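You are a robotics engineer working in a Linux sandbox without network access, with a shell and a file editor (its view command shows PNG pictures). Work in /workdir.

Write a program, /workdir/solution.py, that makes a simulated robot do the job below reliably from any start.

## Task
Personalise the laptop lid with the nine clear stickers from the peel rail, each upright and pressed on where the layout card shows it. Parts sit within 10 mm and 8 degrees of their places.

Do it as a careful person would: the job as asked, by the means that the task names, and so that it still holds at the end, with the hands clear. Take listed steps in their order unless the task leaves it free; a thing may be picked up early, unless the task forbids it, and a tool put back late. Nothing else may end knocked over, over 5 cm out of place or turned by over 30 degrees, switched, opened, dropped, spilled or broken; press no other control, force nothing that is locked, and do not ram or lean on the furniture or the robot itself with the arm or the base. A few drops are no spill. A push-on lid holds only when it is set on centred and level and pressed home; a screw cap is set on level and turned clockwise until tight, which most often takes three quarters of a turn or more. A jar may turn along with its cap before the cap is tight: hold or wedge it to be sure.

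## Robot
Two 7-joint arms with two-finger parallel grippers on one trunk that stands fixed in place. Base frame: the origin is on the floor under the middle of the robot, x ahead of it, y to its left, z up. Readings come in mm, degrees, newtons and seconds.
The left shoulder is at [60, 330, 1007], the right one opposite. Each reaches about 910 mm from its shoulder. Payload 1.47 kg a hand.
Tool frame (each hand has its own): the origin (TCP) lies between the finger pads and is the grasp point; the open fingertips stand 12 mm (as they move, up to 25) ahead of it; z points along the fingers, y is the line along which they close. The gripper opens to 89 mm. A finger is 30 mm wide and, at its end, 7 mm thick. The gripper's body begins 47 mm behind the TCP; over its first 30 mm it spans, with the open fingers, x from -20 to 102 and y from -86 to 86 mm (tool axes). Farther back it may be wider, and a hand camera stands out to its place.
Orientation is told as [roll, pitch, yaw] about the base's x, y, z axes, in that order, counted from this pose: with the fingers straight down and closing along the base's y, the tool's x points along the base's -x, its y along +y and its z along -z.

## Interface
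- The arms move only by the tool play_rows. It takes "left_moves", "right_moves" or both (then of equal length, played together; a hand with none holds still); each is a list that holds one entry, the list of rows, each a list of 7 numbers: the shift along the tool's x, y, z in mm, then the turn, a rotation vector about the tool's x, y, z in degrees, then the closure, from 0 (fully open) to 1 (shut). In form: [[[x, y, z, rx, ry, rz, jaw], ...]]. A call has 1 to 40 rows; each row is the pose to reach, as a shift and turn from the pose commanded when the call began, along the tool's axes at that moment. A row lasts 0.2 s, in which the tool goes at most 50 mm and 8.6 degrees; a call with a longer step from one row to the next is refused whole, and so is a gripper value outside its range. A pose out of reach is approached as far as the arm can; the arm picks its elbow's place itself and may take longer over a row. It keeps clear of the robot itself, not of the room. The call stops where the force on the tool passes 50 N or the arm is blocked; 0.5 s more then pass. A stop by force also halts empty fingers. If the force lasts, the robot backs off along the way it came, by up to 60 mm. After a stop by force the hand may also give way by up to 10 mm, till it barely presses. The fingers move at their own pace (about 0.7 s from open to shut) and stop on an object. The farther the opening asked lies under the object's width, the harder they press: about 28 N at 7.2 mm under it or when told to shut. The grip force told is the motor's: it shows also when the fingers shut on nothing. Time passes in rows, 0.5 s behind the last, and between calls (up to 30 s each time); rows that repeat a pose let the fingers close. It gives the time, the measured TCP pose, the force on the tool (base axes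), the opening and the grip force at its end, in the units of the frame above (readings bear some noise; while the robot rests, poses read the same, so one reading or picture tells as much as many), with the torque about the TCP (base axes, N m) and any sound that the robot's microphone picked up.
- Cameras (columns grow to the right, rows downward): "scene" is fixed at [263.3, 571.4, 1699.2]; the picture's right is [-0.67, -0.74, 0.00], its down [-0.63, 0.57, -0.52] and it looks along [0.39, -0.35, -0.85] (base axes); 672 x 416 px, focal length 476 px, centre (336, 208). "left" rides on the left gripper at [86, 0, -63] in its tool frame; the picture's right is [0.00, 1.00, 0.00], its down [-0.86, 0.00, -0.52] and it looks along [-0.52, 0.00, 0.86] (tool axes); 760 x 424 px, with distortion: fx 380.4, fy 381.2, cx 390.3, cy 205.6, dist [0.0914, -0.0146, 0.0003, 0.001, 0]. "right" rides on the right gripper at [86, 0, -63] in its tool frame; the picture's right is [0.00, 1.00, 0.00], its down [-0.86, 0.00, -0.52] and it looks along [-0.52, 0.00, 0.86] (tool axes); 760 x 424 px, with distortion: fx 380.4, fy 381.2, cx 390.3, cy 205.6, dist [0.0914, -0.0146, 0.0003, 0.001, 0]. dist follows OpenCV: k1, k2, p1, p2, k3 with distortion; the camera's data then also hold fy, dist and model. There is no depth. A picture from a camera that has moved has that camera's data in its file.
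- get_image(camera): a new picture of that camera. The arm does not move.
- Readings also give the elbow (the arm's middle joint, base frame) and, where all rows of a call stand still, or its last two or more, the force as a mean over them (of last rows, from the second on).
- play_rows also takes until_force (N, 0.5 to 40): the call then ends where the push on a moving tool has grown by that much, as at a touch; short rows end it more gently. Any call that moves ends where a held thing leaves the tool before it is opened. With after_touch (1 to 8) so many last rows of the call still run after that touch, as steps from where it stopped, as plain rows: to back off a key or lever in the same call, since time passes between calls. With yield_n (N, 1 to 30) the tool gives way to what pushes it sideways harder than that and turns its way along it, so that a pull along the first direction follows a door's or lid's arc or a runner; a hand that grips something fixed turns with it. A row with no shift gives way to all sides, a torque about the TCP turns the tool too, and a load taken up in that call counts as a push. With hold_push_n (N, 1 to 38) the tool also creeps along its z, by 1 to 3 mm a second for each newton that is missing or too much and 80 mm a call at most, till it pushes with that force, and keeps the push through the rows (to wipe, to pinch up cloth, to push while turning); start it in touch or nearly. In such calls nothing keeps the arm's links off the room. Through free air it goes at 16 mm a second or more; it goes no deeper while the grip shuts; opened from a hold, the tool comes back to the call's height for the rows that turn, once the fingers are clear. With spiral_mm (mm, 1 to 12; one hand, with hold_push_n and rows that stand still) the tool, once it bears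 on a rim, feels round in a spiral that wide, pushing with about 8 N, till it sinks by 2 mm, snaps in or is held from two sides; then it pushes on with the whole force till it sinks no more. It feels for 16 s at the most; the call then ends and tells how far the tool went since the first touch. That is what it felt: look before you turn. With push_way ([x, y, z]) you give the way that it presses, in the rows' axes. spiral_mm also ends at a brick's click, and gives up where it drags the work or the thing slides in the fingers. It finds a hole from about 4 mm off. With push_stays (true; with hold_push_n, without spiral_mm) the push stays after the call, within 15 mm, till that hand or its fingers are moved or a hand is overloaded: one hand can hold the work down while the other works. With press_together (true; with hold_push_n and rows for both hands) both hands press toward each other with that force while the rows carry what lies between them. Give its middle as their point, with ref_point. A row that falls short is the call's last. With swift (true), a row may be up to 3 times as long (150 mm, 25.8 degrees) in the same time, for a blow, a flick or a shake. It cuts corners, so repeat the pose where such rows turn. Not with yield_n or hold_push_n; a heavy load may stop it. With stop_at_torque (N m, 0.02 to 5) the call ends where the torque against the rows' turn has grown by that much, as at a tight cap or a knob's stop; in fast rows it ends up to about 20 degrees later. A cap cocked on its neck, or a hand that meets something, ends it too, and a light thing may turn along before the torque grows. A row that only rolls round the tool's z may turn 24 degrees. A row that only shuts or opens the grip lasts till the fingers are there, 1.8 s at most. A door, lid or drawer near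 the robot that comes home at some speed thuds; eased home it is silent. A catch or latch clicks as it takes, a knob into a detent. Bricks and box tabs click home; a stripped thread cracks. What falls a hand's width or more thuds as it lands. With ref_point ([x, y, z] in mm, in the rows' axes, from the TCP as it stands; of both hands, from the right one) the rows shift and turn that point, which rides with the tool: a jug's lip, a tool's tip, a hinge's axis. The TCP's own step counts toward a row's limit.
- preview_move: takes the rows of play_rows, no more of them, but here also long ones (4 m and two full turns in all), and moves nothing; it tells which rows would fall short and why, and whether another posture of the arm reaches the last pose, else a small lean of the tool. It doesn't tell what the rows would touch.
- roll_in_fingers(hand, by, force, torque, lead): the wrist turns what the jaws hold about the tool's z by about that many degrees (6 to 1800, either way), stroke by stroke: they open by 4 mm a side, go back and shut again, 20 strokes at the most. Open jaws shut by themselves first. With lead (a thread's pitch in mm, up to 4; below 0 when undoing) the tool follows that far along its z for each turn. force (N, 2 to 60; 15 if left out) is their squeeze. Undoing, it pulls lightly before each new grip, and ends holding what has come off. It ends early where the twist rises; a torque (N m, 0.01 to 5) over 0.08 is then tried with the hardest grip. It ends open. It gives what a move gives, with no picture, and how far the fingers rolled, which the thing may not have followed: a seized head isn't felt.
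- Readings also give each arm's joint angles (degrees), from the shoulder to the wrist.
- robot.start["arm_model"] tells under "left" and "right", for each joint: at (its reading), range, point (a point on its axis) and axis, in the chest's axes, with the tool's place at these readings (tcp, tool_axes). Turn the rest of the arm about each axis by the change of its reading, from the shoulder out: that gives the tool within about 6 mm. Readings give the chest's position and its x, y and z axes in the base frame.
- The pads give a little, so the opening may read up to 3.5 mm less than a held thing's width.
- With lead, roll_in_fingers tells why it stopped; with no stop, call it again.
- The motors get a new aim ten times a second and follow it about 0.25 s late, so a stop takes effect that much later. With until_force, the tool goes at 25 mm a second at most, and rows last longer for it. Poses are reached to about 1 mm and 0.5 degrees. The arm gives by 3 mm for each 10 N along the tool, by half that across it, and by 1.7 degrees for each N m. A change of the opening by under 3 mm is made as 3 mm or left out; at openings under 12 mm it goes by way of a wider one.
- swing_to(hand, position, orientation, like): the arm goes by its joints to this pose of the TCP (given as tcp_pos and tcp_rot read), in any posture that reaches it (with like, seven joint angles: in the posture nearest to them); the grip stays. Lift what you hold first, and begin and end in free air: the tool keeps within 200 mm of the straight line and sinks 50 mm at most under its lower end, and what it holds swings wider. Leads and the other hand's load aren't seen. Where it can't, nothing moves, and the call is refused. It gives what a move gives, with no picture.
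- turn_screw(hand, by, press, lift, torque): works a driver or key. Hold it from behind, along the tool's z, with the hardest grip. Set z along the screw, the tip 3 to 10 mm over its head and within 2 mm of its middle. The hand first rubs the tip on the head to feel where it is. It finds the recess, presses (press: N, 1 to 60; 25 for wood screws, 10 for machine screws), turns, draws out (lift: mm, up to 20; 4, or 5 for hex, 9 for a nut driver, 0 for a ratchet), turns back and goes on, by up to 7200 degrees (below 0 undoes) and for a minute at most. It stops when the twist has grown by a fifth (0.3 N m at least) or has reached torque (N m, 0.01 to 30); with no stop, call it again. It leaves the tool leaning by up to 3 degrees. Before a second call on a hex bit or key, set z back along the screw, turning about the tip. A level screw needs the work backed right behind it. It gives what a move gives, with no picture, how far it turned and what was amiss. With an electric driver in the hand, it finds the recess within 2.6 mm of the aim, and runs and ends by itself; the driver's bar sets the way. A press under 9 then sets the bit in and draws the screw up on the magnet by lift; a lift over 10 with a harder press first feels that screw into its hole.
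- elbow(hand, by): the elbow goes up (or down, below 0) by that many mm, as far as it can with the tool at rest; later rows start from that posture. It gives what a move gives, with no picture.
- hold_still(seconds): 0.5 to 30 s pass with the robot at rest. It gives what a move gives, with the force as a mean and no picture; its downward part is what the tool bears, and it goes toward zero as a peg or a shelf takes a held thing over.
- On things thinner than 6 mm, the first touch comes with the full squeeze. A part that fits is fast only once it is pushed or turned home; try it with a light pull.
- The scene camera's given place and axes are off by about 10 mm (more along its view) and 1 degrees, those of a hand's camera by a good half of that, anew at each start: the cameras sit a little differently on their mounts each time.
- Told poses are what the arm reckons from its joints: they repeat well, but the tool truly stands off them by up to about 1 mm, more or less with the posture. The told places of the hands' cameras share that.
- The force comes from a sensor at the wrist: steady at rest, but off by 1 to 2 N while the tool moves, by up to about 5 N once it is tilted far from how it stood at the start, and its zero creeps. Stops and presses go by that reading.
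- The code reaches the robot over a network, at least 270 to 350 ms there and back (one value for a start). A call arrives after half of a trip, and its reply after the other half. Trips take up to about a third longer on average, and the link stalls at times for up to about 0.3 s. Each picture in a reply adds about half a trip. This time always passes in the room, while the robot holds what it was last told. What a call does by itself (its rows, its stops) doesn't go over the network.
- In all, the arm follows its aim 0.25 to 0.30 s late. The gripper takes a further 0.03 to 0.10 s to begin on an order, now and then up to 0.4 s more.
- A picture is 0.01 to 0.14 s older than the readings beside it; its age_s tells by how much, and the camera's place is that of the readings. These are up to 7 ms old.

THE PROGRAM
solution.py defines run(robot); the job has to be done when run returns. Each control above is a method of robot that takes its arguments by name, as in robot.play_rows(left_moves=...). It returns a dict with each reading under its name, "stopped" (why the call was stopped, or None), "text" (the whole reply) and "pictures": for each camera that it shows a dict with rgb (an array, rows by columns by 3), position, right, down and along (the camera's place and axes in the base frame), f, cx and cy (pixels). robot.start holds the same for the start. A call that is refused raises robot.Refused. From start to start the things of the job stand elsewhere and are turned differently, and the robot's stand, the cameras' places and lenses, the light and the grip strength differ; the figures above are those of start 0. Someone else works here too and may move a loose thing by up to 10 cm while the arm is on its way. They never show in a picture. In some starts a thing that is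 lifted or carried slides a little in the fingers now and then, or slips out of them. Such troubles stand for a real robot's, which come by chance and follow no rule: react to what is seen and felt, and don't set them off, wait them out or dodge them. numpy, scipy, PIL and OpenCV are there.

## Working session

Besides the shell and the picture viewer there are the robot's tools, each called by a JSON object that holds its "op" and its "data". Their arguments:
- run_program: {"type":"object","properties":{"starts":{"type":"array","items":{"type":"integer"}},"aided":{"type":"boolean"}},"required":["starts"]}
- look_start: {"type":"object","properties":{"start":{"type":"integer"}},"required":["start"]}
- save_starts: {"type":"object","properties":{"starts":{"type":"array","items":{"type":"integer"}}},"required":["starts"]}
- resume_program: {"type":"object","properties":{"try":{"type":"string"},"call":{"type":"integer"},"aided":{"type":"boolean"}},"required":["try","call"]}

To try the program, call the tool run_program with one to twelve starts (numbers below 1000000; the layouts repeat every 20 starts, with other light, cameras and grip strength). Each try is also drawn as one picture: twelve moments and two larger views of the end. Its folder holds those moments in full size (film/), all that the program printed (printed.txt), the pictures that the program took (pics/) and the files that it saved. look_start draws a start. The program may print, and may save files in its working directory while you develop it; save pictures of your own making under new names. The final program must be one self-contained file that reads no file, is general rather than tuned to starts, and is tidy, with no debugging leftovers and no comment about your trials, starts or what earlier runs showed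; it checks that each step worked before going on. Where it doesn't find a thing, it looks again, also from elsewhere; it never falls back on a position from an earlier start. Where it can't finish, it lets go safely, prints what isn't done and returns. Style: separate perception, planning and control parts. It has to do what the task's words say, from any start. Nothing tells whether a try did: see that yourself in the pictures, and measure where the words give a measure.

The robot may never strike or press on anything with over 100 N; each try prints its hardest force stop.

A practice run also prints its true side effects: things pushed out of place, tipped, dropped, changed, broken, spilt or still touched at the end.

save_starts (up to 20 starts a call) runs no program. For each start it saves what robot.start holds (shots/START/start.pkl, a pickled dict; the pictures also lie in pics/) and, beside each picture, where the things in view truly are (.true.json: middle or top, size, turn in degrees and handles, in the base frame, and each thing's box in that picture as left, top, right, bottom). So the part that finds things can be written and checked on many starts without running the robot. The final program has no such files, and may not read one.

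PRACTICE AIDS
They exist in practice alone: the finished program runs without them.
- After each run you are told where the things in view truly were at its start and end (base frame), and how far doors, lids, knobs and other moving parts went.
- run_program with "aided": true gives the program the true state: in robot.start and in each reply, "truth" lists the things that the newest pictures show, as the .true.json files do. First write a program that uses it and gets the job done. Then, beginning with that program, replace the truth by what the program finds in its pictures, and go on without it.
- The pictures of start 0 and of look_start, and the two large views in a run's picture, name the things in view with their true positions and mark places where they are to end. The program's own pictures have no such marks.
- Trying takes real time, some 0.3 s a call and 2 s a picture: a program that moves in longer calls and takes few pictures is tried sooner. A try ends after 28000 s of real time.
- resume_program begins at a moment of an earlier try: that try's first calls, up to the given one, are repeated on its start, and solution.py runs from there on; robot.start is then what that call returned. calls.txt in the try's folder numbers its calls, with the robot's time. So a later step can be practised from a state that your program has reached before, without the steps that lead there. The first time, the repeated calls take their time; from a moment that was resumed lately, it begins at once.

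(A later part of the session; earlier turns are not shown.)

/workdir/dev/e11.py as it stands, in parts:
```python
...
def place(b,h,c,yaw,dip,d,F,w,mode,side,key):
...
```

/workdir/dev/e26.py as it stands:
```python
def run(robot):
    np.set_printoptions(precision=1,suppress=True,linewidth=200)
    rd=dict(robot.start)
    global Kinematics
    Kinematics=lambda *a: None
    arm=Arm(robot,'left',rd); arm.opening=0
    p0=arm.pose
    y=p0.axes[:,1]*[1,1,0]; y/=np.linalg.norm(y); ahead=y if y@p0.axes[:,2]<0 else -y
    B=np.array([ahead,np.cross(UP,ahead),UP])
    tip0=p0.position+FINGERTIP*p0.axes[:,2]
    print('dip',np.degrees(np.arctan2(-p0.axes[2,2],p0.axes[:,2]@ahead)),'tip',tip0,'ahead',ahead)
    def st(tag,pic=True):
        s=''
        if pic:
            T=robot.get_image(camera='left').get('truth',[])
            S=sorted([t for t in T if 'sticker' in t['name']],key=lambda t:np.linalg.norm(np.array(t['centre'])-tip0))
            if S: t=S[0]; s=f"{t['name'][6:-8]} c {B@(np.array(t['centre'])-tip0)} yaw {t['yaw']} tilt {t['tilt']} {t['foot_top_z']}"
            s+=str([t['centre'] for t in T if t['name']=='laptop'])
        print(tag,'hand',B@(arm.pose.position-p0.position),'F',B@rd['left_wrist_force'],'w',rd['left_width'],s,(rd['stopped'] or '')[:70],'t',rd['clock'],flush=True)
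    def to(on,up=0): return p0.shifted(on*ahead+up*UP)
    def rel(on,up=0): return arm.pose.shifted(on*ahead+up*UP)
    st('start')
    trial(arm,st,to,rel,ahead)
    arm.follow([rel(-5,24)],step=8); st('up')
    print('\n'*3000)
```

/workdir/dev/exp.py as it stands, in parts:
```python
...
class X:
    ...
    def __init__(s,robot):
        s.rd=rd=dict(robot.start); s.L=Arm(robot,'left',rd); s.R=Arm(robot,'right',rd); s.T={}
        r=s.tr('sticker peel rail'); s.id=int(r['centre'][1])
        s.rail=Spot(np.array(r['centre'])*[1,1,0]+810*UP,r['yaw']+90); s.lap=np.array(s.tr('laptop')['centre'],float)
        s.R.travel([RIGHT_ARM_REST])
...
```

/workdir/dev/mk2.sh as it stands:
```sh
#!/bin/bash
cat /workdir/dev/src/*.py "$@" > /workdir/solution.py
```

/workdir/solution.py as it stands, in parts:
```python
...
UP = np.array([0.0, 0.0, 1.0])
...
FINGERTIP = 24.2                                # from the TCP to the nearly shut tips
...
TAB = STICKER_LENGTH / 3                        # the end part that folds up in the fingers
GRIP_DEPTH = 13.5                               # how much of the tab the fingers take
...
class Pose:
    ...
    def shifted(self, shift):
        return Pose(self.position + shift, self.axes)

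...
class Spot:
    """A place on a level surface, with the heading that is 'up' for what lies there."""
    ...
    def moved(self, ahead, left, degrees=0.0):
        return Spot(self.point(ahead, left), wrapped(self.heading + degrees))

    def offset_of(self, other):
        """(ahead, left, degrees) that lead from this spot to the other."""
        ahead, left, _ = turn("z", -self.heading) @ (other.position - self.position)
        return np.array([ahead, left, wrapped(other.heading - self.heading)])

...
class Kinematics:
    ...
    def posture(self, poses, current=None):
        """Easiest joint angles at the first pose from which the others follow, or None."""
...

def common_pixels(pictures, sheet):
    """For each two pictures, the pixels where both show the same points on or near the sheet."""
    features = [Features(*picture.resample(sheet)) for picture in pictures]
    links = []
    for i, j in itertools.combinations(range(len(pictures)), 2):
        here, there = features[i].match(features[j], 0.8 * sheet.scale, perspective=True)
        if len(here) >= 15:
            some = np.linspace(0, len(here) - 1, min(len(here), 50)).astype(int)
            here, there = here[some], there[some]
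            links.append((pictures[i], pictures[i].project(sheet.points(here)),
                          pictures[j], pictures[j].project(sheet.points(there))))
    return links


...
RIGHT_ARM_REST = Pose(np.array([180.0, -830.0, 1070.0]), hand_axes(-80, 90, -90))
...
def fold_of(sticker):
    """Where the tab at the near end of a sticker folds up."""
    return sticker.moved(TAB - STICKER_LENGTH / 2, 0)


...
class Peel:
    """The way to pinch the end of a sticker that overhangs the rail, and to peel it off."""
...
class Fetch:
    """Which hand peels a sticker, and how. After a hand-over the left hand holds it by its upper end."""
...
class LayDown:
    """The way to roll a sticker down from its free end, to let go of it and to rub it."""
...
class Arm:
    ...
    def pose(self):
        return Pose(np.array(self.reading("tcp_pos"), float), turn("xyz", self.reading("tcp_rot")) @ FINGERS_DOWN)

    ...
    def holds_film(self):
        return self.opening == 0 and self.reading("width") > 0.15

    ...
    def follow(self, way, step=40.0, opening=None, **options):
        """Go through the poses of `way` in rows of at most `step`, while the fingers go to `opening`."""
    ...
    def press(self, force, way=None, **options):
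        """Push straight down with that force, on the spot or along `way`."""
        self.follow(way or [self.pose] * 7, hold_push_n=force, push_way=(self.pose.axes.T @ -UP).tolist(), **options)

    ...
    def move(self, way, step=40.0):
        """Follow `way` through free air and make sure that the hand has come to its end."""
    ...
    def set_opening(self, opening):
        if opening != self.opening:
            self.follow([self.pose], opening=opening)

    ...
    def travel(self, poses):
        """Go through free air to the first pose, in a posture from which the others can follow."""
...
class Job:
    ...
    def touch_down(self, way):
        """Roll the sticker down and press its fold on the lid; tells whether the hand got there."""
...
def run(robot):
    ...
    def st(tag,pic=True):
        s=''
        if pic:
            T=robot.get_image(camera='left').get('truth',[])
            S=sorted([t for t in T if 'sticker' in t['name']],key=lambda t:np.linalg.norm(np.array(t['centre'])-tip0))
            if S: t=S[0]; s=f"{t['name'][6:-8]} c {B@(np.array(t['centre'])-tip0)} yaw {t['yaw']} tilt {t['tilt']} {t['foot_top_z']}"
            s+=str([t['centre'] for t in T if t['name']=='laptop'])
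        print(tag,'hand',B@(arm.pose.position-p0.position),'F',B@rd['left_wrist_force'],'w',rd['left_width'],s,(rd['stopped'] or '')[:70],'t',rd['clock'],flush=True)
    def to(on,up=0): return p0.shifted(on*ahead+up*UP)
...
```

```bash
cd /workdir/dev; cat > exp2.py <<'EOF'

import json, zlib
np.set_printoptions(precision=0,suppress=True,linewidth=200)
class X:
    def __init__(s,robot):
        s.J=J=Job(robot); s.L,s.R=J.left,J.right; s.rd=s.L.readings; s.T={}
        r=s.tr('sticker peel rail')
        s.rail=Spot(np.array(r['centre'])*[1,1,0]+810*UP,r['yaw']+90); s.lap=np.array(s.tr('laptop')['centre'],float)
        s.keys=[k for k in s.T if k.startswith('clear') and s.T[k]['centre'][2]>800]
        s.rng=np.random.default_rng(zlib.crc32(robot.start['pictures']['scene']['rgb'].tobytes()))
        s.R.travel([RIGHT_ARM_REST])
    def tr(s,k):
        s.T.update({t['name']:t for t in s.rd['truth']}); return s.T[k]
    def pick(s,i,depth,dip):
        L=s.L; s.k=s.keys[i]; sp=Spot(np.array(s.tr(s.k)['centre'],float),s.rail.heading); s.dip=dip
        s.log=[]; s.stops=[]
        s.place=Spot(np.array([s.lap[0]+(-70,0,70)[i%3],s.lap[1]+(-125,-80,125)[i//3],777.4]),0)
        for spin in (90,-90):
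            way=Peel(sp.moved(depth-GRIP_DEPTH,0),30,spin); lay=LayDown(s.place,Fetch('left',30,spin),dip,s.place)
            if L.kinematics.posture(way.key_poses) is not None and L.kinematics.posture(lay.key_poses[1:]) is not None: break
        else: return None
        L.set_opening(38); L.travel(way.key_poses); L.move([way.ready]+way.approach); L.set_opening(0); L.move(way.lift)
        if not L.holds_film(): return None
        L.travel([lay.hover.shifted(30*UP)]+lay.key_poses[1:]); L.move([lay.hover])
        return lay
    def st(s,tag=''):
        t=s.tr(s.k); o=s.place.offset_of(Spot(np.array(t['centre'],float),t['yaw']+90)); L=s.L; tip=L.pose.position+FINGERTIP*L.pose.axes[:,2]; f=s.rd['left_wrist_force']
        top=t['foot_top_z'][1]-778; c=np.sqrt(max(TAB**2-max(top,0)**2,0))
        s.log.append(dict(tag=tag,e=round(o[0]+(c-TAB)/2,1),l=round(o[1],1),a=round(o[2]),tilt=t['tilt'],top=top,x=round(tip[0]-fold_of(s.place).position[0],1),z=round(tip[2]-777.4,1),F=f,w=s.rd['left_width'],stop=(s.rd['stopped'] or '')[28:70],lap=round(float(np.linalg.norm(np.array(s.tr('laptop')['centre'])-s.lap)),1)))
def run(robot):
    x=X(robot); L=x.L
    names=list(VARIANTS); k0=int(x.rng.integers(1000))
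    for i in range(len(x.keys)):
      name=names[(k0+i)%len(names)]; depth=float(x.rng.choice(DEPTHS)); dip=int(x.rng.choice(DIPS))
      try:
        lay=x.pick(i,depth,dip)
        if lay is None: print('## skip'); continue
        ok=x.J.touch_down(lay); x.st('tack')
        VARIANTS[name](L,lay,x.st)
        L.follow([L.pose.shifted(24*UP-5*lay.ahead)],step=8); L.set_opening(0); x.st('end')
        print('@@',json.dumps(dict(v=name,depth=depth,dip=dip,ok=bool(ok),held=bool(L.holds_film()),log=x.log),default=float),flush=True)
        if L.holds_film(): print('## HELD'); break
        L.move([lay.hover.shifted(30*UP)])
      except Exception as e: print('##',repr(e)); break
    print('\n'*3000)
def wipe(L,way,st,F,back=26):
    for _ in range(3):
        L.press(F,[way.down.shifted(-back*way.ahead+(L.pose.position-way.down.position)[2]*UP)],step=3); st('wipe')
        if np.linalg.norm((L.pose.position-way.down.position+back*way.ahead)[:2])<4: break
def mkv(F0,shift,opening,F1,F2):
    def v(L,way,st):
        if F0: L.press(F0,[L.pose.shifted(shift*way.ahead)]*5,opening=opening)
        else: L.follow([L.pose.shifted(shift*way.ahead)]*3,opening=opening)
        st('open')
        if F1: L.press(F1); st('pin')
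        wipe(L,way,st,F2)
    return v
EOF
cat > v.py <<'EOF'
DEPTHS=(11,12,13.5,15.5); DIPS=(95,100)
VARIANTS={str(a):mkv(*a) for a in ((12,-2,16,0,8),(4,0,16,15,8),(4,4,16,15,4),(0,6,16,15,8),(4,0,24,15,8),(7,-2,16,15,4))}
EOF
cat > ag.py <<'EOF'
import sys,json,glob,collections,numpy as np
full='-v' in sys.argv
R=collections.defaultdict(list)
for pat in sys.argv[1:]:
  if pat=='-v': continue
  for f in sorted(glob.glob(f'/workdir/runs/{pat}_*/printed.txt')):
    for l in open(f):
        if l.startswith('@@'): d=json.loads(l[2:]); d['run']=f.split('/')[-2]; R[d['v']].append(d)
        elif l.startswith('##') and 'skip' not in l: print(f.split('/')[-2],l.strip()[:150])
for v,ds in R.items():
    E=np.array([[d['log'][-1][k]-d['log'][0][k] for k in 'ela'] for d in ds])
    print('==',v,'n',len(ds),'move mean',E.mean(0).round(1),'sd',E.std(0).round(1),'max',np.abs(E).max(0),'stops50',sum(any('force' in s['stop'] or 'limit' in s['stop'] for s in d['log']) for d in ds))
    for d,e in sorted(zip(ds,E),key=lambda q:(q[0]['depth'],q[0]['dip'])):
        if full or np.abs(e).max()>4.5 or d['held'] or d['log'][-1]['top']>1 or d['log'][-1]['lap']>1.5 or any('force' in s['stop'] for s in d['log']):
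            print(f" {d['depth']:.0f},{d['dip']}",'|'.join(f"{s['tag'][0]} e{s['e']:.0f} T{s['top']:.0f} {s['x']:.0f},{s['z']:.1f}"+(f" F{s['F'][0]:.0f},{s['F'][2]:.0f}" if s['tag']!='end' else f" l{s['l']:.0f} a{s['a']}")+('!'+('50' if 'force' in s['stop'] else 'L' if 'left the' in s['stop'] else s['stop']) if s['stop'] else '')+(f" lap{s['lap']}" if s['lap']>1.5 else '') for s in d['log']),'HELD' if d['held'] else '')
EOF
./mk2.sh exp2.py v.py; python3 -c "import ast;ast.parse(open('/workdir/solution.py').read())"
```

```text
(no output)
```

{"op": "run_program", "data": {"starts": [1000,1020,1005,1025,1012,1032], "aided": true}}

```text
start 1000: the program ran to its end; ended at 231 s after 101 calls; force stops 0; side effects: none; picture: runs/050_start1000/film.png
truly, at the start (base frame, mm): laptop middle [645.0, 335.0, 753.0], turned 90.0 degrees; clear letter n sticker middle [603.0, 90.0, 810.0], turned -93.0 degrees; clear sun sticker middle [600.0, 41.0, 810.0], turned -93.0 degrees; clear letter d sticker middle [597.0, -9.0, 810.0], turned -93.0 degrees; clear letter r sticker middle [594.0, -59.0, 810.0], turned -93.0 degrees; clear fir sticker middle [591.0, -109.0, 810.0], turned -93.0 degrees; clear letter e sticker middle [588.0, -159.0, 810.0], turned -93.0 degrees; clear letter o sticker middle [585.0, -209.0, 810.0], turned -93.0 degrees; clear mountain sticker middle [582.0, -259.0, 810.0], turned -93.0 degrees; clear letter i sticker middle [579.0, -309.0, 810.0], turned -93.0 degrees; sticker peel rail middle [628.0, -111.0, 775.0], turned -93.0 degrees; laptop lid middle [646.0, 335.0, 772.0], turned to -0.0 degrees (shut 0.0, open 100.0); motorbike sticker middle [666.0, 357.0, 778.0], turned -81.0 degrees; backing of the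 hello sticker middle [772.0, -160.0, 740.0], turned -77.0 degrees; clear hello sticker middle [774.0, -169.0, 740.0], turned -77.0 degrees
truly, at the end (base frame, mm): laptop middle [645.0, 335.0, 753.0], turned 90.0 degrees; clear letter n sticker middle [575.0, 211.0, 778.0], turned -90.0 degrees; clear sun sticker middle [644.0, 211.0, 778.0], turned -90.0 degrees; clear letter d sticker middle [596.0, -9.0, 810.0], turned -93.0 degrees; clear letter r sticker middle [575.0, 256.0, 778.0], turned -90.0 degrees; clear fir sticker middle [645.0, 254.0, 778.0], turned -90.0 degrees; clear letter e sticker middle [587.0, -159.0, 810.0], turned -93.0 degrees; clear letter o sticker middle [575.0, 461.0, 778.0], turned -90.0 degrees; clear mountain sticker middle [644.0, 461.0, 778.0], turned -90.0 degrees; motorbike sticker middle [666.0, 357.0, 778.0], turned -81.0 degrees; laptop lid middle [646.0, 335.0, 772.0], turned to -0.0 degrees (shut 0.0, open 100.0); layout card middle [905.0, 442.0, 829.0], turned -89.0 degrees; backing paper scrap middle [861.0, 257.0, 740.0], its own corners [[813.0, 249.0, 740.0], [833.0, 227.0, 740.0], [866.0, 221.0, 740.0], [877.0, 299.0, 740.0]], 100% lying open; printer tray extension middle [894.0, 194.0, 766.0], slid to 0.0 (shut 0.0, open 82.0); printer paper flap middle [890.0, 176.0, 763.0], turned to 90.0 degrees (shut 0.0, open 90.0)
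truly, parts that move: laptop lid turns from 0 (shut) to 100 (open) degrees: -0 at the start, -0 to -0 on the way, -0 at the end; printer paper flap turns from 0 (shut) to 90 (open) degrees: 90 at the start, 90 to 90 on the way, 90 at the end; printer tray extension slides from 0 (shut) to 82 (open) mm: 0 at the start, 0 to 0 on the way, 0 at the end

start 1020: the program ran to its end; ended at 237 s after 104 calls; force stops 0; side effects: none; picture: runs/050_start1020/film.png
truly, at the start (base frame, mm): laptop middle [645.0, 335.0, 753.0], turned 90.0 degrees; clear letter n sticker middle [603.0, 90.0, 810.0], turned -93.0 degrees; clear sun sticker middle [600.0, 41.0, 810.0], turned -93.0 degrees; clear letter d sticker middle [597.0, -9.0, 810.0], turned -93.0 degrees; clear letter r sticker middle [594.0, -59.0, 810.0], turned -93.0 degrees; clear fir sticker middle [591.0, -109.0, 810.0], turned -93.0 degrees; clear letter e sticker middle [588.0, -159.0, 810.0], turned -93.0 degrees; clear letter o sticker middle [585.0, -209.0, 810.0], turned -93.0 degrees; clear mountain sticker middle [582.0, -259.0, 810.0], turned -93.0 degrees; clear letter i sticker middle [579.0, -309.0, 810.0], turned -93.0 degrees; sticker peel rail middle [628.0, -111.0, 775.0], turned -93.0 degrees; backing of the hello sticker middle [772.0, -160.0, 740.0], turned -77.0 degrees; clear hello sticker middle [774.0, -169.0, 740.0], turned -77.0 degrees
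truly, at the end (base frame, mm): laptop middle [645.0, 335.0, 753.0], turned 90.0 degrees; clear letter n sticker middle [576.0, 212.0, 778.0], turned -90.0 degrees; clear sun sticker middle [645.0, 211.0, 778.0], turned -90.0 degrees; clear letter d sticker middle [596.0, -9.0, 810.0], turned -93.0 degrees; clear letter r sticker middle [575.0, 255.0, 778.0], turned -90.0 degrees; clear fir sticker middle [644.0, 255.0, 778.0], turned -90.0 degrees; clear letter e sticker middle [587.0, -159.0, 810.0], turned -93.0 degrees; clear letter o sticker middle [575.0, 462.0, 778.0], turned -90.0 degrees; clear mountain sticker middle [645.0, 460.0, 778.0], turned -90.0 degrees; clear letter i sticker middle [578.0, -309.0, 810.0], turned -93.0 degrees; motorbike sticker middle [666.0, 357.0, 778.0], turned -81.0 degrees; laptop lid middle [646.0, 335.0, 772.0], turned to -0.0 degrees (shut 0.0, open 100.0); layout card middle [905.0, 442.0, 829.0], turned -89.0 degrees; backing paper scrap middle [861.0, 257.0, 740.0], its own corners [[813.0, 249.0, 740.0], [833.0, 227.0, 740.0], [866.0, 221.0, 740.0], [877.0, 299.0, 740.0]], 100% lying open; printer tray extension middle [894.0, 194.0, 766.0], slid to 0.0 (shut 0.0, open 82.0); printer paper flap middle [890.0, 176.0, 763.0], turned to 90.0 degrees (shut 0.0, open 90.0)
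truly, parts that move: laptop lid turns from 0 (shut) to 100 (open) degrees: -0 at the start, -0 to -0 on the way, -0 at the end; printer paper flap turns from 0 (shut) to 90 (open) degrees: 90 at the start, 90 to 90 on the way, 90 at the end; printer tray extension slides from 0 (shut) to 82 (open) mm: 0 at the start, 0 to 0 on the way, 0 at the end

start 1005: the program ran to its end; ended at 244 s after 101 calls; force stops 0; side effects: none; picture: runs/050_start1005/film.png
truly, at the start (base frame, mm): laptop middle [645.0, 335.0, 753.0], turned 90.0 degrees; clear letter n sticker middle [616.0, 93.0, 810.0], turned -105.0 degrees; clear sun sticker middle [603.0, 45.0, 810.0], turned -105.0 degrees; clear letter d sticker middle [590.0, -4.0, 810.0], turned -105.0 degrees; clear letter r sticker middle [578.0, -52.0, 810.0], turned -105.0 degrees; clear fir sticker middle [565.0, -100.0, 810.0], turned -105.0 degrees; clear letter e sticker middle [552.0, -149.0, 810.0], turned -105.0 degrees; clear letter o sticker middle [539.0, -197.0, 810.0], turned -105.0 degrees; clear mountain sticker middle [526.0, -245.0, 810.0], turned -105.0 degrees; clear letter i sticker middle [513.0, -293.0, 810.0], turned -105.0 degrees; sticker peel rail middle [601.0, -110.0, 775.0], turned -105.0 degrees; laptop lid middle [646.0, 335.0, 772.0], turned to -0.0 degrees (shut 0.0, open 100.0); motorbike sticker middle [666.0, 357.0, 778.0], turned -81.0 degrees
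truly, at the end (base frame, mm): laptop middle [645.0, 335.0, 753.0], turned 90.0 degrees; clear letter n sticker middle [575.0, 211.0, 778.0], turned -90.0 degrees; clear sun sticker middle [643.0, 210.0, 778.0], turned -90.0 degrees; clear letter d sticker middle [590.0, -4.0, 810.0], turned -105.0 degrees; clear letter r sticker middle [574.0, 254.0, 778.0], turned -90.0 degrees; clear fir sticker middle [644.0, 253.0, 778.0], turned -90.0 degrees; clear letter e sticker middle [552.0, -149.0, 810.0], turned -105.0 degrees; clear letter o sticker middle [575.0, 460.0, 778.0], turned -90.0 degrees; clear mountain sticker middle [645.0, 460.0, 778.0], turned -90.0 degrees; motorbike sticker middle [665.0, 357.0, 778.0], turned -81.0 degrees; laptop lid middle [646.0, 335.0, 772.0], turned to -0.0 degrees (shut 0.0, open 100.0); layout card middle [891.0, 440.0, 829.0], turned -92.0 degrees; backing paper scrap middle [861.0, 257.0, 740.0], its own corners [[813.0, 249.0, 740.0], [833.0, 227.0, 740.0], [866.0, 221.0, 740.0], [877.0, 299.0, 740.0]], 100% lying open; printer tray extension middle [894.0, 194.0, 766.0], slid to 0.0 (shut 0.0, open 82.0); printer paper flap middle [890.0, 176.0, 763.0], turned to 90.0 degrees (shut 0.0, open 90.0)
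truly, parts that move: laptop lid turns from 0 (shut) to 100 (open) degrees: -0 at the start, -0 to -0 on the way, -0 at the end; printer paper flap turns from 0 (shut) to 90 (open) degrees: 90 at the start, 90 to 90 on the way, 90 at the end; printer tray extension slides from 0 (shut) to 82 (open) mm: 0 at the start, 0 to 0 on the way, 0 at the end

start 1025: the program ran to its end; ended at 221 s after 99 calls; force stops 0; side effects: none; picture: runs/050_start1025/film.png
truly, at the start (base frame, mm): laptop middle [645.0, 335.0, 753.0], turned 90.0 degrees; clear letter n sticker middle [616.0, 93.0, 810.0], turned -105.0 degrees; clear sun sticker middle [603.0, 45.0, 810.0], turned -105.0 degrees; clear letter d sticker middle [590.0, -4.0, 810.0], turned -105.0 degrees; clear letter r sticker middle [578.0, -52.0, 810.0], turned -105.0 degrees; clear fir sticker middle [565.0, -100.0, 810.0], turned -105.0 degrees; clear letter e sticker middle [552.0, -149.0, 810.0], turned -105.0 degrees; clear letter o sticker middle [539.0, -197.0, 810.0], turned -105.0 degrees; clear mountain sticker middle [526.0, -245.0, 810.0], turned -105.0 degrees; clear letter i sticker middle [513.0, -293.0, 810.0], turned -105.0 degrees; sticker peel rail middle [601.0, -110.0, 775.0], turned -105.0 degrees; laptop lid middle [646.0, 335.0, 772.0], turned to -0.0 degrees (shut 0.0, open 100.0); motorbike sticker middle [666.0, 357.0, 778.0], turned -81.0 degrees; backing of the hello sticker middle [772.0, -160.0, 740.0], turned -77.0 degrees; clear hello sticker middle [774.0, -169.0, 740.0], turned -77.0 degrees; printer power button middle [826.0, 36.0, 913.0], slid to -0.0 (shut 0.0, open 2.0)
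truly, at the end (base frame, mm): laptop middle [645.0, 335.0, 753.0], turned 90.0 degrees; clear letter n sticker middle [575.0, 212.0, 778.0], turned -90.0 degrees; clear sun sticker middle [645.0, 211.0, 778.0], turned -90.0 degrees; clear letter d sticker middle [590.0, -4.0, 810.0], turned -105.0 degrees; clear letter r sticker middle [574.0, 255.0, 778.0], turned -90.0 degrees; clear fir sticker middle [644.0, 256.0, 778.0], turned -90.0 degrees; clear letter e sticker middle [551.0, -148.0, 810.0], turned -105.0 degrees; clear letter o sticker middle [575.0, 461.0, 778.0], turned -90.0 degrees; clear mountain sticker middle [644.0, 460.0, 778.0], turned -90.0 degrees; motorbike sticker middle [666.0, 357.0, 778.0], turned -81.0 degrees; laptop lid middle [646.0, 335.0, 772.0], turned to -0.0 degrees (shut 0.0, open 100.0); layout card middle [891.0, 440.0, 829.0], turned -92.0 degrees; backing paper scrap middle [861.0, 257.0, 740.0], its own corners [[813.0, 249.0, 740.0], [833.0, 227.0, 740.0], [866.0, 221.0, 740.0], [877.0, 299.0, 740.0]], 100% lying open; printer tray extension middle [894.0, 194.0, 766.0], slid to 0.0 (shut 0.0, open 82.0); printer paper flap middle [890.0, 176.0, 763.0], turned to 90.0 degrees (shut 0.0, open 90.0)
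truly, parts that move: laptop lid turns from 0 (shut) to 100 (open) degrees: -0 at the start, -0 to -0 on the way, -0 at the end; printer power button slides from 0 (shut) to 2 (open) mm: -0 at the start, -0 to -0 on the way, -0 at the end; printer scan button slides from 0 (shut) to 2 (open) mm: -0 at the start, -0 to -0 on the way, -0 at the end; printer paper flap turns from 0 (shut) to 90 (open) degrees: 90 at the start, 90 to 90 on the way, 90 at the end; printer tray extension slides from 0 (shut) to 82 (open) mm: 0 at the start, 0 to 0 on the way, 0 at the end

start 1012: the program ran to its end; ended at 226 s after 103 calls; force stops 0; side effects: none; picture: runs/050_start1012/film.png
truly, at the start (base frame, mm): laptop middle [645.0, 285.0, 753.0], turned 90.0 degrees; clear letter n sticker middle [620.0, 54.0, 810.0], turned -102.0 degrees; clear sun sticker middle [610.0, 5.0, 810.0], turned -102.0 degrees; clear letter d sticker middle [600.0, -44.0, 810.0], turned -102.0 degrees; clear letter r sticker middle [590.0, -93.0, 810.0], turned -102.0 degrees; clear fir sticker middle [580.0, -142.0, 810.0], turned -102.0 degrees; clear letter e sticker middle [570.0, -191.0, 810.0], turned -102.0 degrees; clear letter o sticker middle [560.0, -240.0, 810.0], turned -102.0 degrees; clear mountain sticker middle [550.0, -289.0, 810.0], turned -102.0 degrees; clear letter i sticker middle [540.0, -338.0, 810.0], turned -102.0 degrees; sticker peel rail middle [616.0, -150.0, 775.0], turned -102.0 degrees; laptop lid middle [646.0, 285.0, 772.0], turned to -0.0 degrees (shut 0.0, open 100.0); motorbike sticker middle [666.0, 307.0, 778.0], turned -81.0 degrees
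truly, at the end (base frame, mm): laptop middle [645.0, 285.0, 753.0], turned 90.0 degrees; clear letter n sticker middle [575.0, 160.0, 778.0], turned -90.0 degrees; clear sun sticker middle [645.0, 160.0, 778.0], turned -90.0 degrees; clear letter d sticker middle [599.0, -44.0, 810.0], turned -101.0 degrees; clear letter r sticker middle [575.0, 206.0, 778.0], turned -90.0 degrees; clear fir sticker middle [644.0, 205.0, 778.0], turned -90.0 degrees; clear letter e sticker middle [569.0, -191.0, 810.0], turned -101.0 degrees; clear letter o sticker middle [574.0, 411.0, 778.0], turned -90.0 degrees; clear mountain sticker middle [644.0, 410.0, 778.0], turned -90.0 degrees; motorbike sticker middle [666.0, 307.0, 778.0], turned -81.0 degrees; laptop lid middle [646.0, 285.0, 772.0], turned to -0.0 degrees (shut 0.0, open 100.0); layout card middle [890.0, 390.0, 829.0], turned -90.0 degrees; backing paper scrap middle [861.0, 207.0, 740.0], its own corners [[813.0, 199.0, 740.0], [833.0, 177.0, 740.0], [866.0, 171.0, 740.0], [877.0, 249.0, 740.0]], 100% lying open; printer tray extension middle [894.0, 144.0, 766.0], slid to 0.0 (shut 0.0, open 82.0); printer paper flap middle [890.0, 126.0, 763.0], turned to 90.0 degrees (shut 0.0, open 90.0)
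truly, parts that move: laptop lid turns from 0 (shut) to 100 (open) degrees: -0 at the start, -0 to -0 on the way, -0 at the end; printer paper flap turns from 0 (shut) to 90 (open) degrees: 90 at the start, 90 to 90 on the way, 90 at the end; printer tray extension slides from 0 (shut) to 82 (open) mm: 0 at the start, 0 to 0 on the way, 0 at the end

start 1032: the program ran to its end; ended at 227 s after 101 calls; force stops 0; side effects: none; picture: runs/050_start1032/film.png
truly, at the start (base frame, mm): laptop middle [645.0, 285.0, 753.0], turned 90.0 degrees; clear letter n sticker middle [620.0, 54.0, 810.0], turned -102.0 degrees; clear sun sticker middle [610.0, 5.0, 810.0], turned -102.0 degrees; clear letter d sticker middle [600.0, -44.0, 810.0], turned -102.0 degrees; clear letter r sticker middle [590.0, -93.0, 810.0], turned -102.0 degrees; clear fir sticker middle [580.0, -142.0, 810.0], turned -102.0 degrees; clear letter e sticker middle [570.0, -191.0, 810.0], turned -102.0 degrees; clear letter o sticker middle [560.0, -240.0, 810.0], turned -102.0 degrees; clear mountain sticker middle [550.0, -289.0, 810.0], turned -102.0 degrees; clear letter i sticker middle [540.0, -338.0, 810.0], turned -102.0 degrees; sticker peel rail middle [616.0, -150.0, 775.0], turned -102.0 degrees; backing of the hello sticker middle [772.0, -210.0, 740.0], turned -77.0 degrees; clear hello sticker middle [774.0, -219.0, 740.0], turned -77.0 degrees; laptop lid middle [646.0, 285.0, 772.0], turned to -0.0 degrees (shut 0.0, open 100.0)
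truly, at the end (base frame, mm): laptop middle [645.0, 285.0, 753.0], turned 90.0 degrees; clear letter n sticker middle [575.0, 160.0, 778.0], turned -90.0 degrees; clear sun sticker middle [645.0, 162.0, 778.0], turned -90.0 degrees; clear letter d sticker middle [599.0, -44.0, 810.0], turned -101.0 degrees; clear letter r sticker middle [574.0, 207.0, 778.0], turned -90.0 degrees; clear fir sticker middle [644.0, 205.0, 778.0], turned -90.0 degrees; clear letter e sticker middle [569.0, -191.0, 810.0], turned -101.0 degrees; clear letter o sticker middle [575.0, 411.0, 778.0], turned -90.0 degrees; clear mountain sticker middle [645.0, 411.0, 778.0], turned -90.0 degrees; motorbike sticker middle [666.0, 307.0, 778.0], turned -81.0 degrees; laptop lid middle [646.0, 285.0, 772.0], turned to -0.0 degrees (shut 0.0, open 100.0); layout card middle [890.0, 390.0, 829.0], turned -90.0 degrees; backing paper scrap middle [861.0, 207.0, 740.0], its own corners [[813.0, 199.0, 740.0], [833.0, 177.0, 740.0], [866.0, 171.0, 740.0], [877.0, 249.0, 740.0]], 100% lying open; printer tray extension middle [894.0, 144.0, 766.0], slid to 0.0 (shut 0.0, open 82.0); printer paper flap middle [890.0, 126.0, 763.0], turned to 90.0 degrees (shut 0.0, open 90.0)
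truly, parts that move: laptop lid turns from 0 (shut) to 100 (open) degrees: -0 at the start, -0 to -0 on the way, -0 at the end; printer test button slides from 0 (shut) to 2 (open) mm: -0 at the start, -0 to -0 on the way, -0 at the end; printer paper flap turns from 0 (shut) to 90 (open) degrees: 90 at the start, 90 to 90 on the way, 90 at the end; printer tray extension slides from 0 (shut) to 82 (open) mm: 0 at the start, 0 to 0 on the way, 0 at the end
```

```bash
cd /workdir/dev; python3 ag.py 050 -v
```

```text
== (0, 6, 16, 15, 8) n 5 move mean [-1.4  0.   0. ] sd [0.5 0.  0. ] max [2. 0. 0.] stops50 0
 11,95 t e1 T17 0,7.3 F-4,12|o e1 T17 5,1.7 F-1,3|p e1 T17 7,0.8 F-5,15|w e0 T0 -23,2.9 F4,8|e e0 T0 -33,20.6 l1 a0 
 11,95 t e1 T17 0,8.0 F-4,12|o e1 T17 5,1.1 F-1,3|p e1 T17 7,0.2 F-4,15|w e0 T0 -23,2.1 F5,8|e e0 T0 -33,20.4 l1 a0 
 12,95 t e1 T17 0,5.4 F-3,10|o e1 T17 7,2.9 F0,6|p e6 T10 9,1.6 F-0,14|w e0 T0 -26,3.1 F4,8|e e0 T0 -35,21.6 l1 a0 
 14,100 t e1 T17 -0,4.0 F-6,12|o e3 T16 7,1.3 F-1,6|p e6 T10 9,0.3 F-2,14|w e-1 T0 -23,3.2 F5,8|e e-1 T0 -34,19.2 l0 a0 
 16,95 t e1 T17 -1,3.6 F-5,11|o e1 T17 6,1.2 F-0,5|p e6 T12 7,0.5 F-3,14|w e-1 T0 -24,2.2 F4,7|e e-1 T0 -34,18.7 l0 a0 
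== (4, 0, 24, 15, 8) n 6 move mean [-1.8  0.   0. ] sd [0.4 0.  0. ] max [2. 0. 0.] stops50 0
 11,95 t e1 T17 -1,5.7 F-4,10|o e-2 T14 -1,2.5 F-0,4|p e-1 T15 1,1.5 F-2,13|w e-1 T0 -23,2.3 F6,9|e e-1 T0 -34,19.5 l2 a0 
 11,100 t e1 T17 0,7.6 F-3,12|o e-1 T15 -0,3.4 F-1,3|p e-1 T16 1,1.8 F-3,13|w e-1 T0 -23,4.4 F5,7|e e-1 T0 -33,21.1 l1 a0 
 14,95 t e2 T17 -0,4.6 F-5,12|o e0 T14 0,2.2 F-1,3|p e1 T15 3,1.3 F-3,15|w e1 T12 -2,2.0 F-0,-0!L|w e0 T0 -20,1.9 F4,7|w e0 T0 -26,2.2 F5,9|e e0 T0 -37,17.5 l2 a0 
 16,95 t e1 T17 -1,3.3 F-4,11|o e-2 T14 -1,0.7 F-1,4|p e-1 T16 2,-0.4 F-3,14|w e-1 T0 -24,2.2 F4,9|e e-1 T0 -34,20.0 l-1 a0 
 16,100 t e0 T17 -1,3.3 F-6,11|o e-1 T15 -0,1.4 F-2,4|p e-1 T16 2,-0.5 F-4,14|w e-1 T1 -9,4.5 F-1,2!L|w e-1 T1 -21,4.6 F3,8|w e-1 T0 -25,4.6 F4,8|e e-1 T0 -36,22.0 l1 a0 
 16,100 t e3 T17 0,1.1 F-7,14|o e2 T15 0,-1.1 F-2,4|p e1 T16 1,-1.6 F-5,15|w e1 T0 -5,2.5 F-1,2!L|w e1 T0 -20,3.3 F5,8|w e1 T0 -26,3.7 F5,8|e e1 T0 -37,21.0 l2 a0 
== (12, -2, 16, 0, 8) n 4 move mean [-2.  0.  0.] sd [0. 0. 0.] max [2. 0. 0.] stops50 0
 12,100 t e2 T17 1,5.1 F-3,11|o e0 T17 2,2.2 F3,10|w e0 T0 -26,3.4 F5,7|e e0 T0 -36,20.1 l0 a0 
 14,95 t e1 T17 -0,5.8 F-4,11|o e-0 T16 0,1.6 F1,10|w e-1 T0 -25,2.4 F4,7|e e-1 T0 -35,20.1 l1 a0 
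 14,100 t e2 T17 1,5.5 F-4,12|o e0 T17 3,3.3 F2,10|w e0 T0 -26,3.9 F4,7|e e0 T0 -36,22.4 l1 a0 
 16,95 t e1 T17 -1,2.6 F-6,12|o e-1 T17 1,0.7 F2,10|w e-1 T0 -26,2.3 F4,7|e e-1 T0 -36,18.9 l0 a0 
== (4, 0, 16, 15, 8) n 6 move mean [-1.5  0.   0. ] sd [0.5 0.  0. ] max [2. 0. 0.] stops50 0
 11,95 t e1 T17 1,7.1 F-4,12|o e-0 T16 -0,3.3 F-1,4|p e1 T17 5,0.9 F0,15|w e0 T0 -27,3.2 F4,6|e e0 T0 -36,20.5 l-1 a0 
 11,95 t e1 T17 0,6.4 F-4,12|o e-0 T16 -0,2.3 F-1,3|p e1 T17 4,0.3 F-0,15|w e0 T0 -25,2.1 F5,8|e e0 T0 -36,19.5 l2 a0 
 11,100 t e1 T17 -0,5.1 F-5,11|o e-1 T17 0,3.1 F-0,3|p e3 T16 6,-0.5 F3,14|w e0 T0 -7,3.2 F0,0!L|w e0 T0 -20,2.9 F5,8|w e0 T0 -27,3.3 F5,8|e e0 T0 -37,21.2 l0 a0 
 12,100 t e2 T17 1,4.6 F-2,12|o e1 T16 0,3.3 F2,4|p e2 T17 6,0.3 F6,13|w e0 T0 -29,3.3 F5,8|e e0 T0 -37,22.5 l1 a0 
 14,95 t e2 T17 -0,3.4 F-4,11|o e-0 T16 -0,2.3 F2,4|p e1 T17 5,0.1 F2,16|w e0 T0 -27,2.0 F5,8|e e0 T0 -37,20.3 l0 a0 
 16,100 t e2 T17 1,4.2 F-4,12|o e0 T17 2,3.1 F0,4|p e5 T15 5,0.7 F-4,13|w e0 T0 -25,3.3 F6,8|e e0 T0 -36,20.9 l0 a0 
== (4, 4, 16, 15, 4) n 8 move mean [-1.4 -0.1  0. ] sd [0.5 0.3 0. ] max [2. 1. 0.] stops50 0
 11,95 t e1 T17 -1,6.4 F-6,12|o e0 T17 3,2.1 F-1,2|p e5 T13 7,0.4 F-2,15|w e-1 T0 -28,2.1 F2,4|e e-1 T0 -36,23.4 l0 a0 
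 11,95 t e1 T17 0,7.6 F-3,12|o e0 T17 4,2.6 F-0,2|p e5 T13 8,0.8 F-1,15|w e-1 T14 -3,3.6 F-2,3!L|w e0 T0 -23,2.4 F3,4|e e0 T0 -31,23.9 l2 a0 
 11,100 t e-1 T17 -1,6.4 F-6,11|o e-1 T17 4,2.7 F-1,3|p e4 T10 8,0.6 F-1,16|w e-2 T0 -10,3.6 F-1,1!L|w e-2 T0 -24,3.5 F2,4|e e-2 T0 -31,24.0 l0 a0 
 11,100 t e2 T17 1,5.9 F-3,12|o e1 T17 5,2.1 F-0,4|p e6 T13 8,-0.2 F-1,16|w e0 T0 -9,3.5 F-1,1!L|w e0 T0 -23,3.5 F3,5|e e0 T0 -30,24.2 l1 a0 
 12,95 t e1 T17 -0,5.4 F-5,11|o e0 T17 4,1.6 F-0,3|p e1 T17 7,0.1 F-3,16|w e-0 T12 -6,2.4 F-0,0!L|w e0 T0 -24,2.5 F3,4|e e0 T0 -31,23.0 l0 a0 
 16,95 t e1 T17 -0,1.2 F-5,12|o e1 T17 4,-0.1 F-1,4|p e1 T17 4,-0.1 F-5,14|w e0 T0 -25,2.0 F3,4|e e0 T0 -32,23.5 l2 a0 
 16,95 t e1 T17 0,2.3 F-4,11|o e1 T17 5,0.6 F-0,4|p e1 T17 6,0.2 F-3,15|w e0 T0 -28,2.1 F3,4|e e0 T0 -35,24.1 l1 a0 
 16,100 t e2 T17 1,3.5 F-4,13|o e2 T17 6,1.3 F0,4|p e4 T16 8,-0.7 F-1,15|w e0 T10 -7,3.5 F-3,2!L|w e0 T0 -22,3.4 F2,3|e e0 T0 -29,25.0 l1 a0 
== (7, -2, 16, 15, 4) n 7 move mean [-1.7  0.   0. ] sd [0.5 0.  0. ] max [2. 0. 0.] stops50 0
 12,100 t e1 T17 -0,4.6 F-5,11|o e-1 T17 0,2.7 F1,7|p e1 T17 5,0.4 F5,13|w e-1 T0 -33,3.2 F2,4|w e-1 T0 -28,1.8 F-1,2|e e-1 T0 -33,25.6 l0 a0 
 14,95 t e1 T17 -0,2.5 F-6,11|o e-0 T16 -0,1.1 F0,6|p e0 T17 2,-0.1 F-1,16|w e0 T0 -28,2.1 F3,4|e e0 T0 -36,22.3 l0 a0 
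 14,100 t e1 T17 0,3.9 F-3,11|o e-0 T16 -0,3.3 F1,8|p e0 T17 2,-0.7 F-2,16|w e0 T0 -27,3.7 F3,4|e e0 T0 -35,23.9 l-2 a0 
 14,100 t e1 T17 -0,3.6 F-4,11|o e-0 T16 -0,3.0 F1,6|p e1 T17 6,-0.5 F6,12|w e-1 T0 -31,3.2 F3,4|w e-1 T0 -30,2.3 F-0,3|e e-1 T0 -34,25.1 l1 a0 
 16,95 t e2 T17 0,1.2 F-3,10|o e1 T15 -2,0.3 F-1,8|p e1 T15 -1,0.1 F-4,16|w e0 T0 -25,2.4 F3,5|e e0 T0 -34,22.9 l0 a0 
 16,95 t e2 T17 -0,1.1 F-7,12|o e1 T16 0,0.1 F0,6|p e1 T16 0,-0.0 F-3,15|w e0 T0 -27,2.2 F2,4|e e0 T0 -35,22.7 l1 a0 
 16,95 t e1 T17 -0,2.5 F-5,10|o e-0 T16 -0,1.7 F0,8|p e-1 T17 3,0.4 F1,16|w e-1 T0 -29,2.6 F2,4|e e-1 T0 -37,23.6 l0 a0 
```

```bash
cd /workdir/runs; sed -n 14,30p 048_start313/printed.txt | cut -c1-200; cd ../dev; cat > v.py <<'EOF'
def trial(arm,st,to,rel,ahead):
    arm.press(12,[rel(-2)]*5,opening=16); st('open',False)
    arm.press(8,[to(-26,(arm.pose.position-to(0).position)[2])],step=3); st('wipe')
EOF
sed -i "s/    st('start')/    st('start',False)/" e26.py; python3 - <<'EOF'
s=open('/workdir/dev/e26.py').read()
s=s.replace("""        if pic:
            T=robot.get_image(camera='left').get('truth',[])
""","""        if True:
            T=rd['truth']
""")
open('/workdir/dev/e26.py','w').write(s)
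EOF
./mk2.sh e26.py v.py
```

```text
##   see peel sun 0.95 [-0.3 -0.1  0. ]
## peel call 43 t 108.0 w 88.8 0.4 [sun: off [-191.2 -234.1    0. ] tilt 32 z [907.0, 934.0]]
## hand_over call 51 t 128.2 w 0.4 38.1 [sun: off [-336.2 -217.1 -179. ] tilt 90 z [997.0, 1040.0]]
##   Fetch(side='right', dip=30, spin=90)
##   rolled 2.0 [-0.3, -0.1, 0.0] [sun: off [-7.2  0.9  0. ] tilt 11 z [777.0, 798.0]]
##   see lay sun 0.8 [ 1.3 -2.1 -3. ]
## lay call 61 t 148.1 w 0.4 38.1 [sun: off [-7.2  0.9  0. ] tilt 0 z [777.0, 795.0]]
## release call 65 t 156.1 w 0.0 38.1 [sun: off [12.8  1.9 -4. ] tilt 0 z [777.0, 778.0]]
## rub_down call 71 t 174.2 w 0.0 38.1 [sun: off [12.8  1.9 -4. ] tilt 0 z [777.0, 778.0]]
##   see lies_in_place sun 0.98 [13.5  0.7 -3. ]
##   see lies_in_place sun 1.0 [13.5  0.1 -3. ]
##   see lies_in_place sun 0.99 [13.3  0.5 -3. ]
##   see lies_in_place sun 0.99 [13.4  0.5 -3. ]
## rub_down call 89 t 212.7 w 0.0 38.1 [sun: off [12.8  1.9 -4. ] tilt 0 z [777.0, 778.0]]
##   see peel fir 0.99 [-0.4 -0.8  0. ]
## peel call 98 t 234.4 w 88.8 0.4 [fir: off [-152.4 -634.4    0. ] tilt 31 z [908.0, 935.0]]
##   REFUSED call 100 swing_to right [   5.   -5.  -12.  141.   81.   90. -137.] it found no way there; nothing moved
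```

{"op": "resume_program", "data": {"try": "048_start313", "call": 61, "aided": true}}

```text
start 313: the program ran to its end; ended at 155 s after 3 calls; force stops 0; side effects: none; picture: runs/051_start313/film.png
truly, at the start (base frame, mm): laptop middle [695.0, 335.0, 753.0], turned 90.0 degrees; clear letter n sticker middle [585.0, 35.0, 810.0], turned -89.0 degrees; clear sun sticker middle [586.0, -15.0, 810.0], turned -89.0 degrees; clear letter d sticker middle [586.0, -65.0, 810.0], turned -89.0 degrees; clear letter r sticker middle [587.0, -114.0, 810.0], turned -89.0 degrees; clear fir sticker middle [587.0, -164.0, 810.0], turned -89.0 degrees; clear letter e sticker middle [588.0, -214.0, 810.0], turned -89.0 degrees; clear letter o sticker middle [588.0, -264.0, 810.0], turned -89.0 degrees; clear mountain sticker middle [589.0, -314.0, 810.0], turned -89.0 degrees; clear letter i sticker middle [589.0, -364.0, 810.0], turned -89.0 degrees; laptop lid middle [696.0, 335.0, 772.0], turned to -0.0 degrees (shut 0.0, open 100.0); motorbike sticker middle [716.0, 357.0, 778.0], turned -81.0 degrees; sticker peel rail middle [625.0, -164.0, 775.0], turned -89.0 degrees
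truly, at the end (base frame, mm): laptop middle [696.0, 334.0, 753.0], turned 90.0 degrees; clear letter n sticker middle [585.0, 35.0, 810.0], turned -89.0 degrees; clear sun sticker middle [782.0, 220.0, 778.0], turned -91.0 degrees; backing paper scrap middle [911.0, 257.0, 740.0], its own corners [[863.0, 249.0, 740.0], [883.0, 227.0, 740.0], [916.0, 221.0, 740.0], [927.0, 299.0, 740.0]], 100% lying open; printer tray extension middle [944.0, 194.0, 766.0], slid to 0.0 (shut 0.0, open 82.0); printer paper flap middle [940.0, 176.0, 763.0], turned to 90.0 degrees (shut 0.0, open 90.0); laptop lid middle [697.0, 334.0, 772.0], turned to -0.0 degrees (shut 0.0, open 100.0); motorbike sticker middle [716.0, 357.0, 778.0], turned -81.0 degrees; layout card middle [950.0, 443.0, 829.0], turned -90.0 degrees; printer paper guide middle [1075.0, 160.0, 777.0], slid to 0.0 (shut 0.0, open 108.0); printer scanner unit middle [1070.0, 28.0, 903.0], turned to -0.0 degrees (shut 0.0, open 62.0); scanner lid middle [1100.0, 55.0, 920.0], turned to -0.0 degrees (shut 0.0, open 100.0); inkjet printer middle [1070.0, 28.0, 814.0], turned -142.0 degrees; backing of the hello sticker middle [822.0, -160.0, 740.0], turned -77.0 degrees; clear hello sticker middle [824.0, -169.0, 740.0], turned -77.0 degrees; sticker peel rail middle [625.0, -164.0, 775.0], turned -89.0 degrees
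truly, parts that move: laptop lid turns from 0 (shut) to 100 (open) degrees: -0 at the start, -0 to -0 on the way, -0 at the end; printer tray extension slides from 0 (shut) to 82 (open) mm: 0 at the start, 0 to 0 on the way, 0 at the end; printer paper flap turns from 0 (shut) to 90 (open) degrees: 90 at the start, 90 to 90 on the way, 90 at the end; printer pickup roller turns from 0 (shut) to 360 (open) degrees: 0 at the start, 0 to 0 on the way, 0 at the end; printer paper guide slides from 0 (shut) to 108 (open) mm: 0 at the start, 0 to 0 on the way, 0 at the end; printer scanner unit turns from 0 (shut) to 62 (open) degrees: -0 at the start, -0 to -0 on the way, -0 at the end; scanner lid turns from 0 (shut) to 100 (open) degrees: -0 at the start, -0 to -0 on the way, -0 at the end
```

```bash
cd /workdir/runs; grep -v '^$' 051_start313/printed.txt; sed -n 55,66p 051_start313/calls.txt | tr '\n' ';'
```

```text
dip 100.49998382612169 tip [775.5 218.4 779.8] ahead [-1.  0. -0.]
start hand [0. 0. 0.] F [ 5.1 -0.5 11.6] w 0.4 sun c [17.5 -1.5  6.2] yaw -90.0 tilt 0 [777.0, 795.0][[695.0, 335.0, 753.0]]  t 148.4
open hand [-2.2  0.3 -0.5] F [ 5.1 -0.3 12.8] w 16.6 sun c [14.5 -1.5  6.2] yaw -90.0 tilt 0 [777.0, 795.0][[695.0, 335.0, 753.0]]  t 150.3
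wipe hand [-24.3  -1.3   1.1] F [1.4 0.  2.9] w 15.5 sun c [-6.5 -1.6 -1.8] yaw -91.0 tilt 0 [777.0, 778.0][[696.0, 334.0, 753.0]]  t 152.8
up hand [-30.   -0.4  24.8] F [-0.3  0.7  0. ] w 15.5 sun c [-6.5 -1.6 -1.8] yaw -91.0 tilt 0 [777.0, 778.0][[696.0, 334.0, 753.0]]  t 154.6
55 138.3 s play_rows;56 140.3 s play_rows;57 140.6 s get_image;58 142.4 s play_rows;59 145.9 s play_rows;60 148.1 s play_rows;61 148.4 s get_image;62 150.3 s play_rows;63 152.8 s play_rows;64 154.6 s play_rows;
```

```bash
cd /workdir/dev; cat > v.py <<'EOF'
def trial(arm,st,to,rel,ahead):
    arm.press(12,[rel(-2)]*5,opening=16); st('open',False)
    for b in (-6,-9,-12,-15,-18,-21,-26):
        arm.press(8,[to(b,(arm.pose.position-to(0).position)[2])]*2,step=3); st('wipe')
EOF
./mk2.sh e26.py v.py
```

```text
(no output)
```

{"op": "resume_program", "data": {"try": "048_start313", "call": 61, "aided": true}}

```text
start 313: the program ran to its end; ended at 163 s after 9 calls; force stops 0; side effects: none; picture: runs/052_start313/film.png
truly, at the start (base frame, mm): laptop middle [695.0, 335.0, 753.0], turned 90.0 degrees; clear letter n sticker middle [585.0, 35.0, 810.0], turned -89.0 degrees; clear sun sticker middle [586.0, -15.0, 810.0], turned -89.0 degrees; clear letter d sticker middle [586.0, -65.0, 810.0], turned -89.0 degrees; clear letter r sticker middle [587.0, -114.0, 810.0], turned -89.0 degrees; clear fir sticker middle [587.0, -164.0, 810.0], turned -89.0 degrees; clear letter e sticker middle [588.0, -214.0, 810.0], turned -89.0 degrees; clear letter o sticker middle [588.0, -264.0, 810.0], turned -89.0 degrees; clear mountain sticker middle [589.0, -314.0, 810.0], turned -89.0 degrees; clear letter i sticker middle [589.0, -364.0, 810.0], turned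 -89.0 degrees; laptop lid middle [696.0, 335.0, 772.0], turned to -0.0 degrees (shut 0.0, open 100.0); motorbike sticker middle [716.0, 357.0, 778.0], turned -81.0 degrees; sticker peel rail middle [625.0, -164.0, 775.0], turned -89.0 degrees
truly, at the end (base frame, mm): laptop middle [695.0, 335.0, 753.0], turned 90.0 degrees; clear sun sticker middle [782.0, 222.0, 778.0], turned -90.0 degrees; backing paper scrap middle [911.0, 257.0, 740.0], its own corners [[863.0, 249.0, 740.0], [883.0, 227.0, 740.0], [916.0, 221.0, 740.0], [927.0, 299.0, 740.0]], 100% lying open; printer tray extension middle [944.0, 194.0, 766.0], slid to 0.0 (shut 0.0, open 82.0); printer paper flap middle [940.0, 176.0, 763.0], turned to 90.0 degrees (shut 0.0, open 90.0); laptop lid middle [696.0, 335.0, 772.0], turned to -0.0 degrees (shut 0.0, open 100.0); motorbike sticker middle [716.0, 357.0, 778.0], turned -81.0 degrees; layout card middle [950.0, 443.0, 829.0], turned -90.0 degrees; printer paper guide middle [1075.0, 160.0, 777.0], slid to 0.0 (shut 0.0, open 108.0); printer scanner unit middle [1070.0, 28.0, 903.0], turned to -0.0 degrees (shut 0.0, open 62.0); inkjet printer middle [1070.0, 28.0, 814.0], turned -142.0 degrees; scanner lid middle [1100.0, 55.0, 920.0], turned to -0.0 degrees (shut 0.0, open 100.0); backing of the hello sticker middle [822.0, -160.0, 740.0], turned -77.0 degrees; clear hello sticker middle [824.0, -169.0, 740.0], turned -77.0 degrees; sticker peel rail middle [625.0, -164.0, 775.0], turned -89.0 degrees
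truly, parts that move: laptop lid turns from 0 (shut) to 100 (open) degrees: -0 at the start, -0 to -0 on the way, -0 at the end; printer paper flap turns from 0 (shut) to 90 (open) degrees: 90 at the start, 90 to 90 on the way, 90 at the end; printer tray extension slides from 0 (shut) to 82 (open) mm: 0 at the start, 0 to 0 on the way, 0 at the end; printer paper guide slides from 0 (shut) to 108 (open) mm: 0 at the start, 0 to 0 on the way, 0 at the end; printer scanner unit turns from 0 (shut) to 62 (open) degrees: -0 at the start, -0 to -0 on the way, -0 at the end; scanner lid turns from 0 (shut) to 100 (open) degrees: -0 at the start, -0 to -0 on the way, -0 at the end
```

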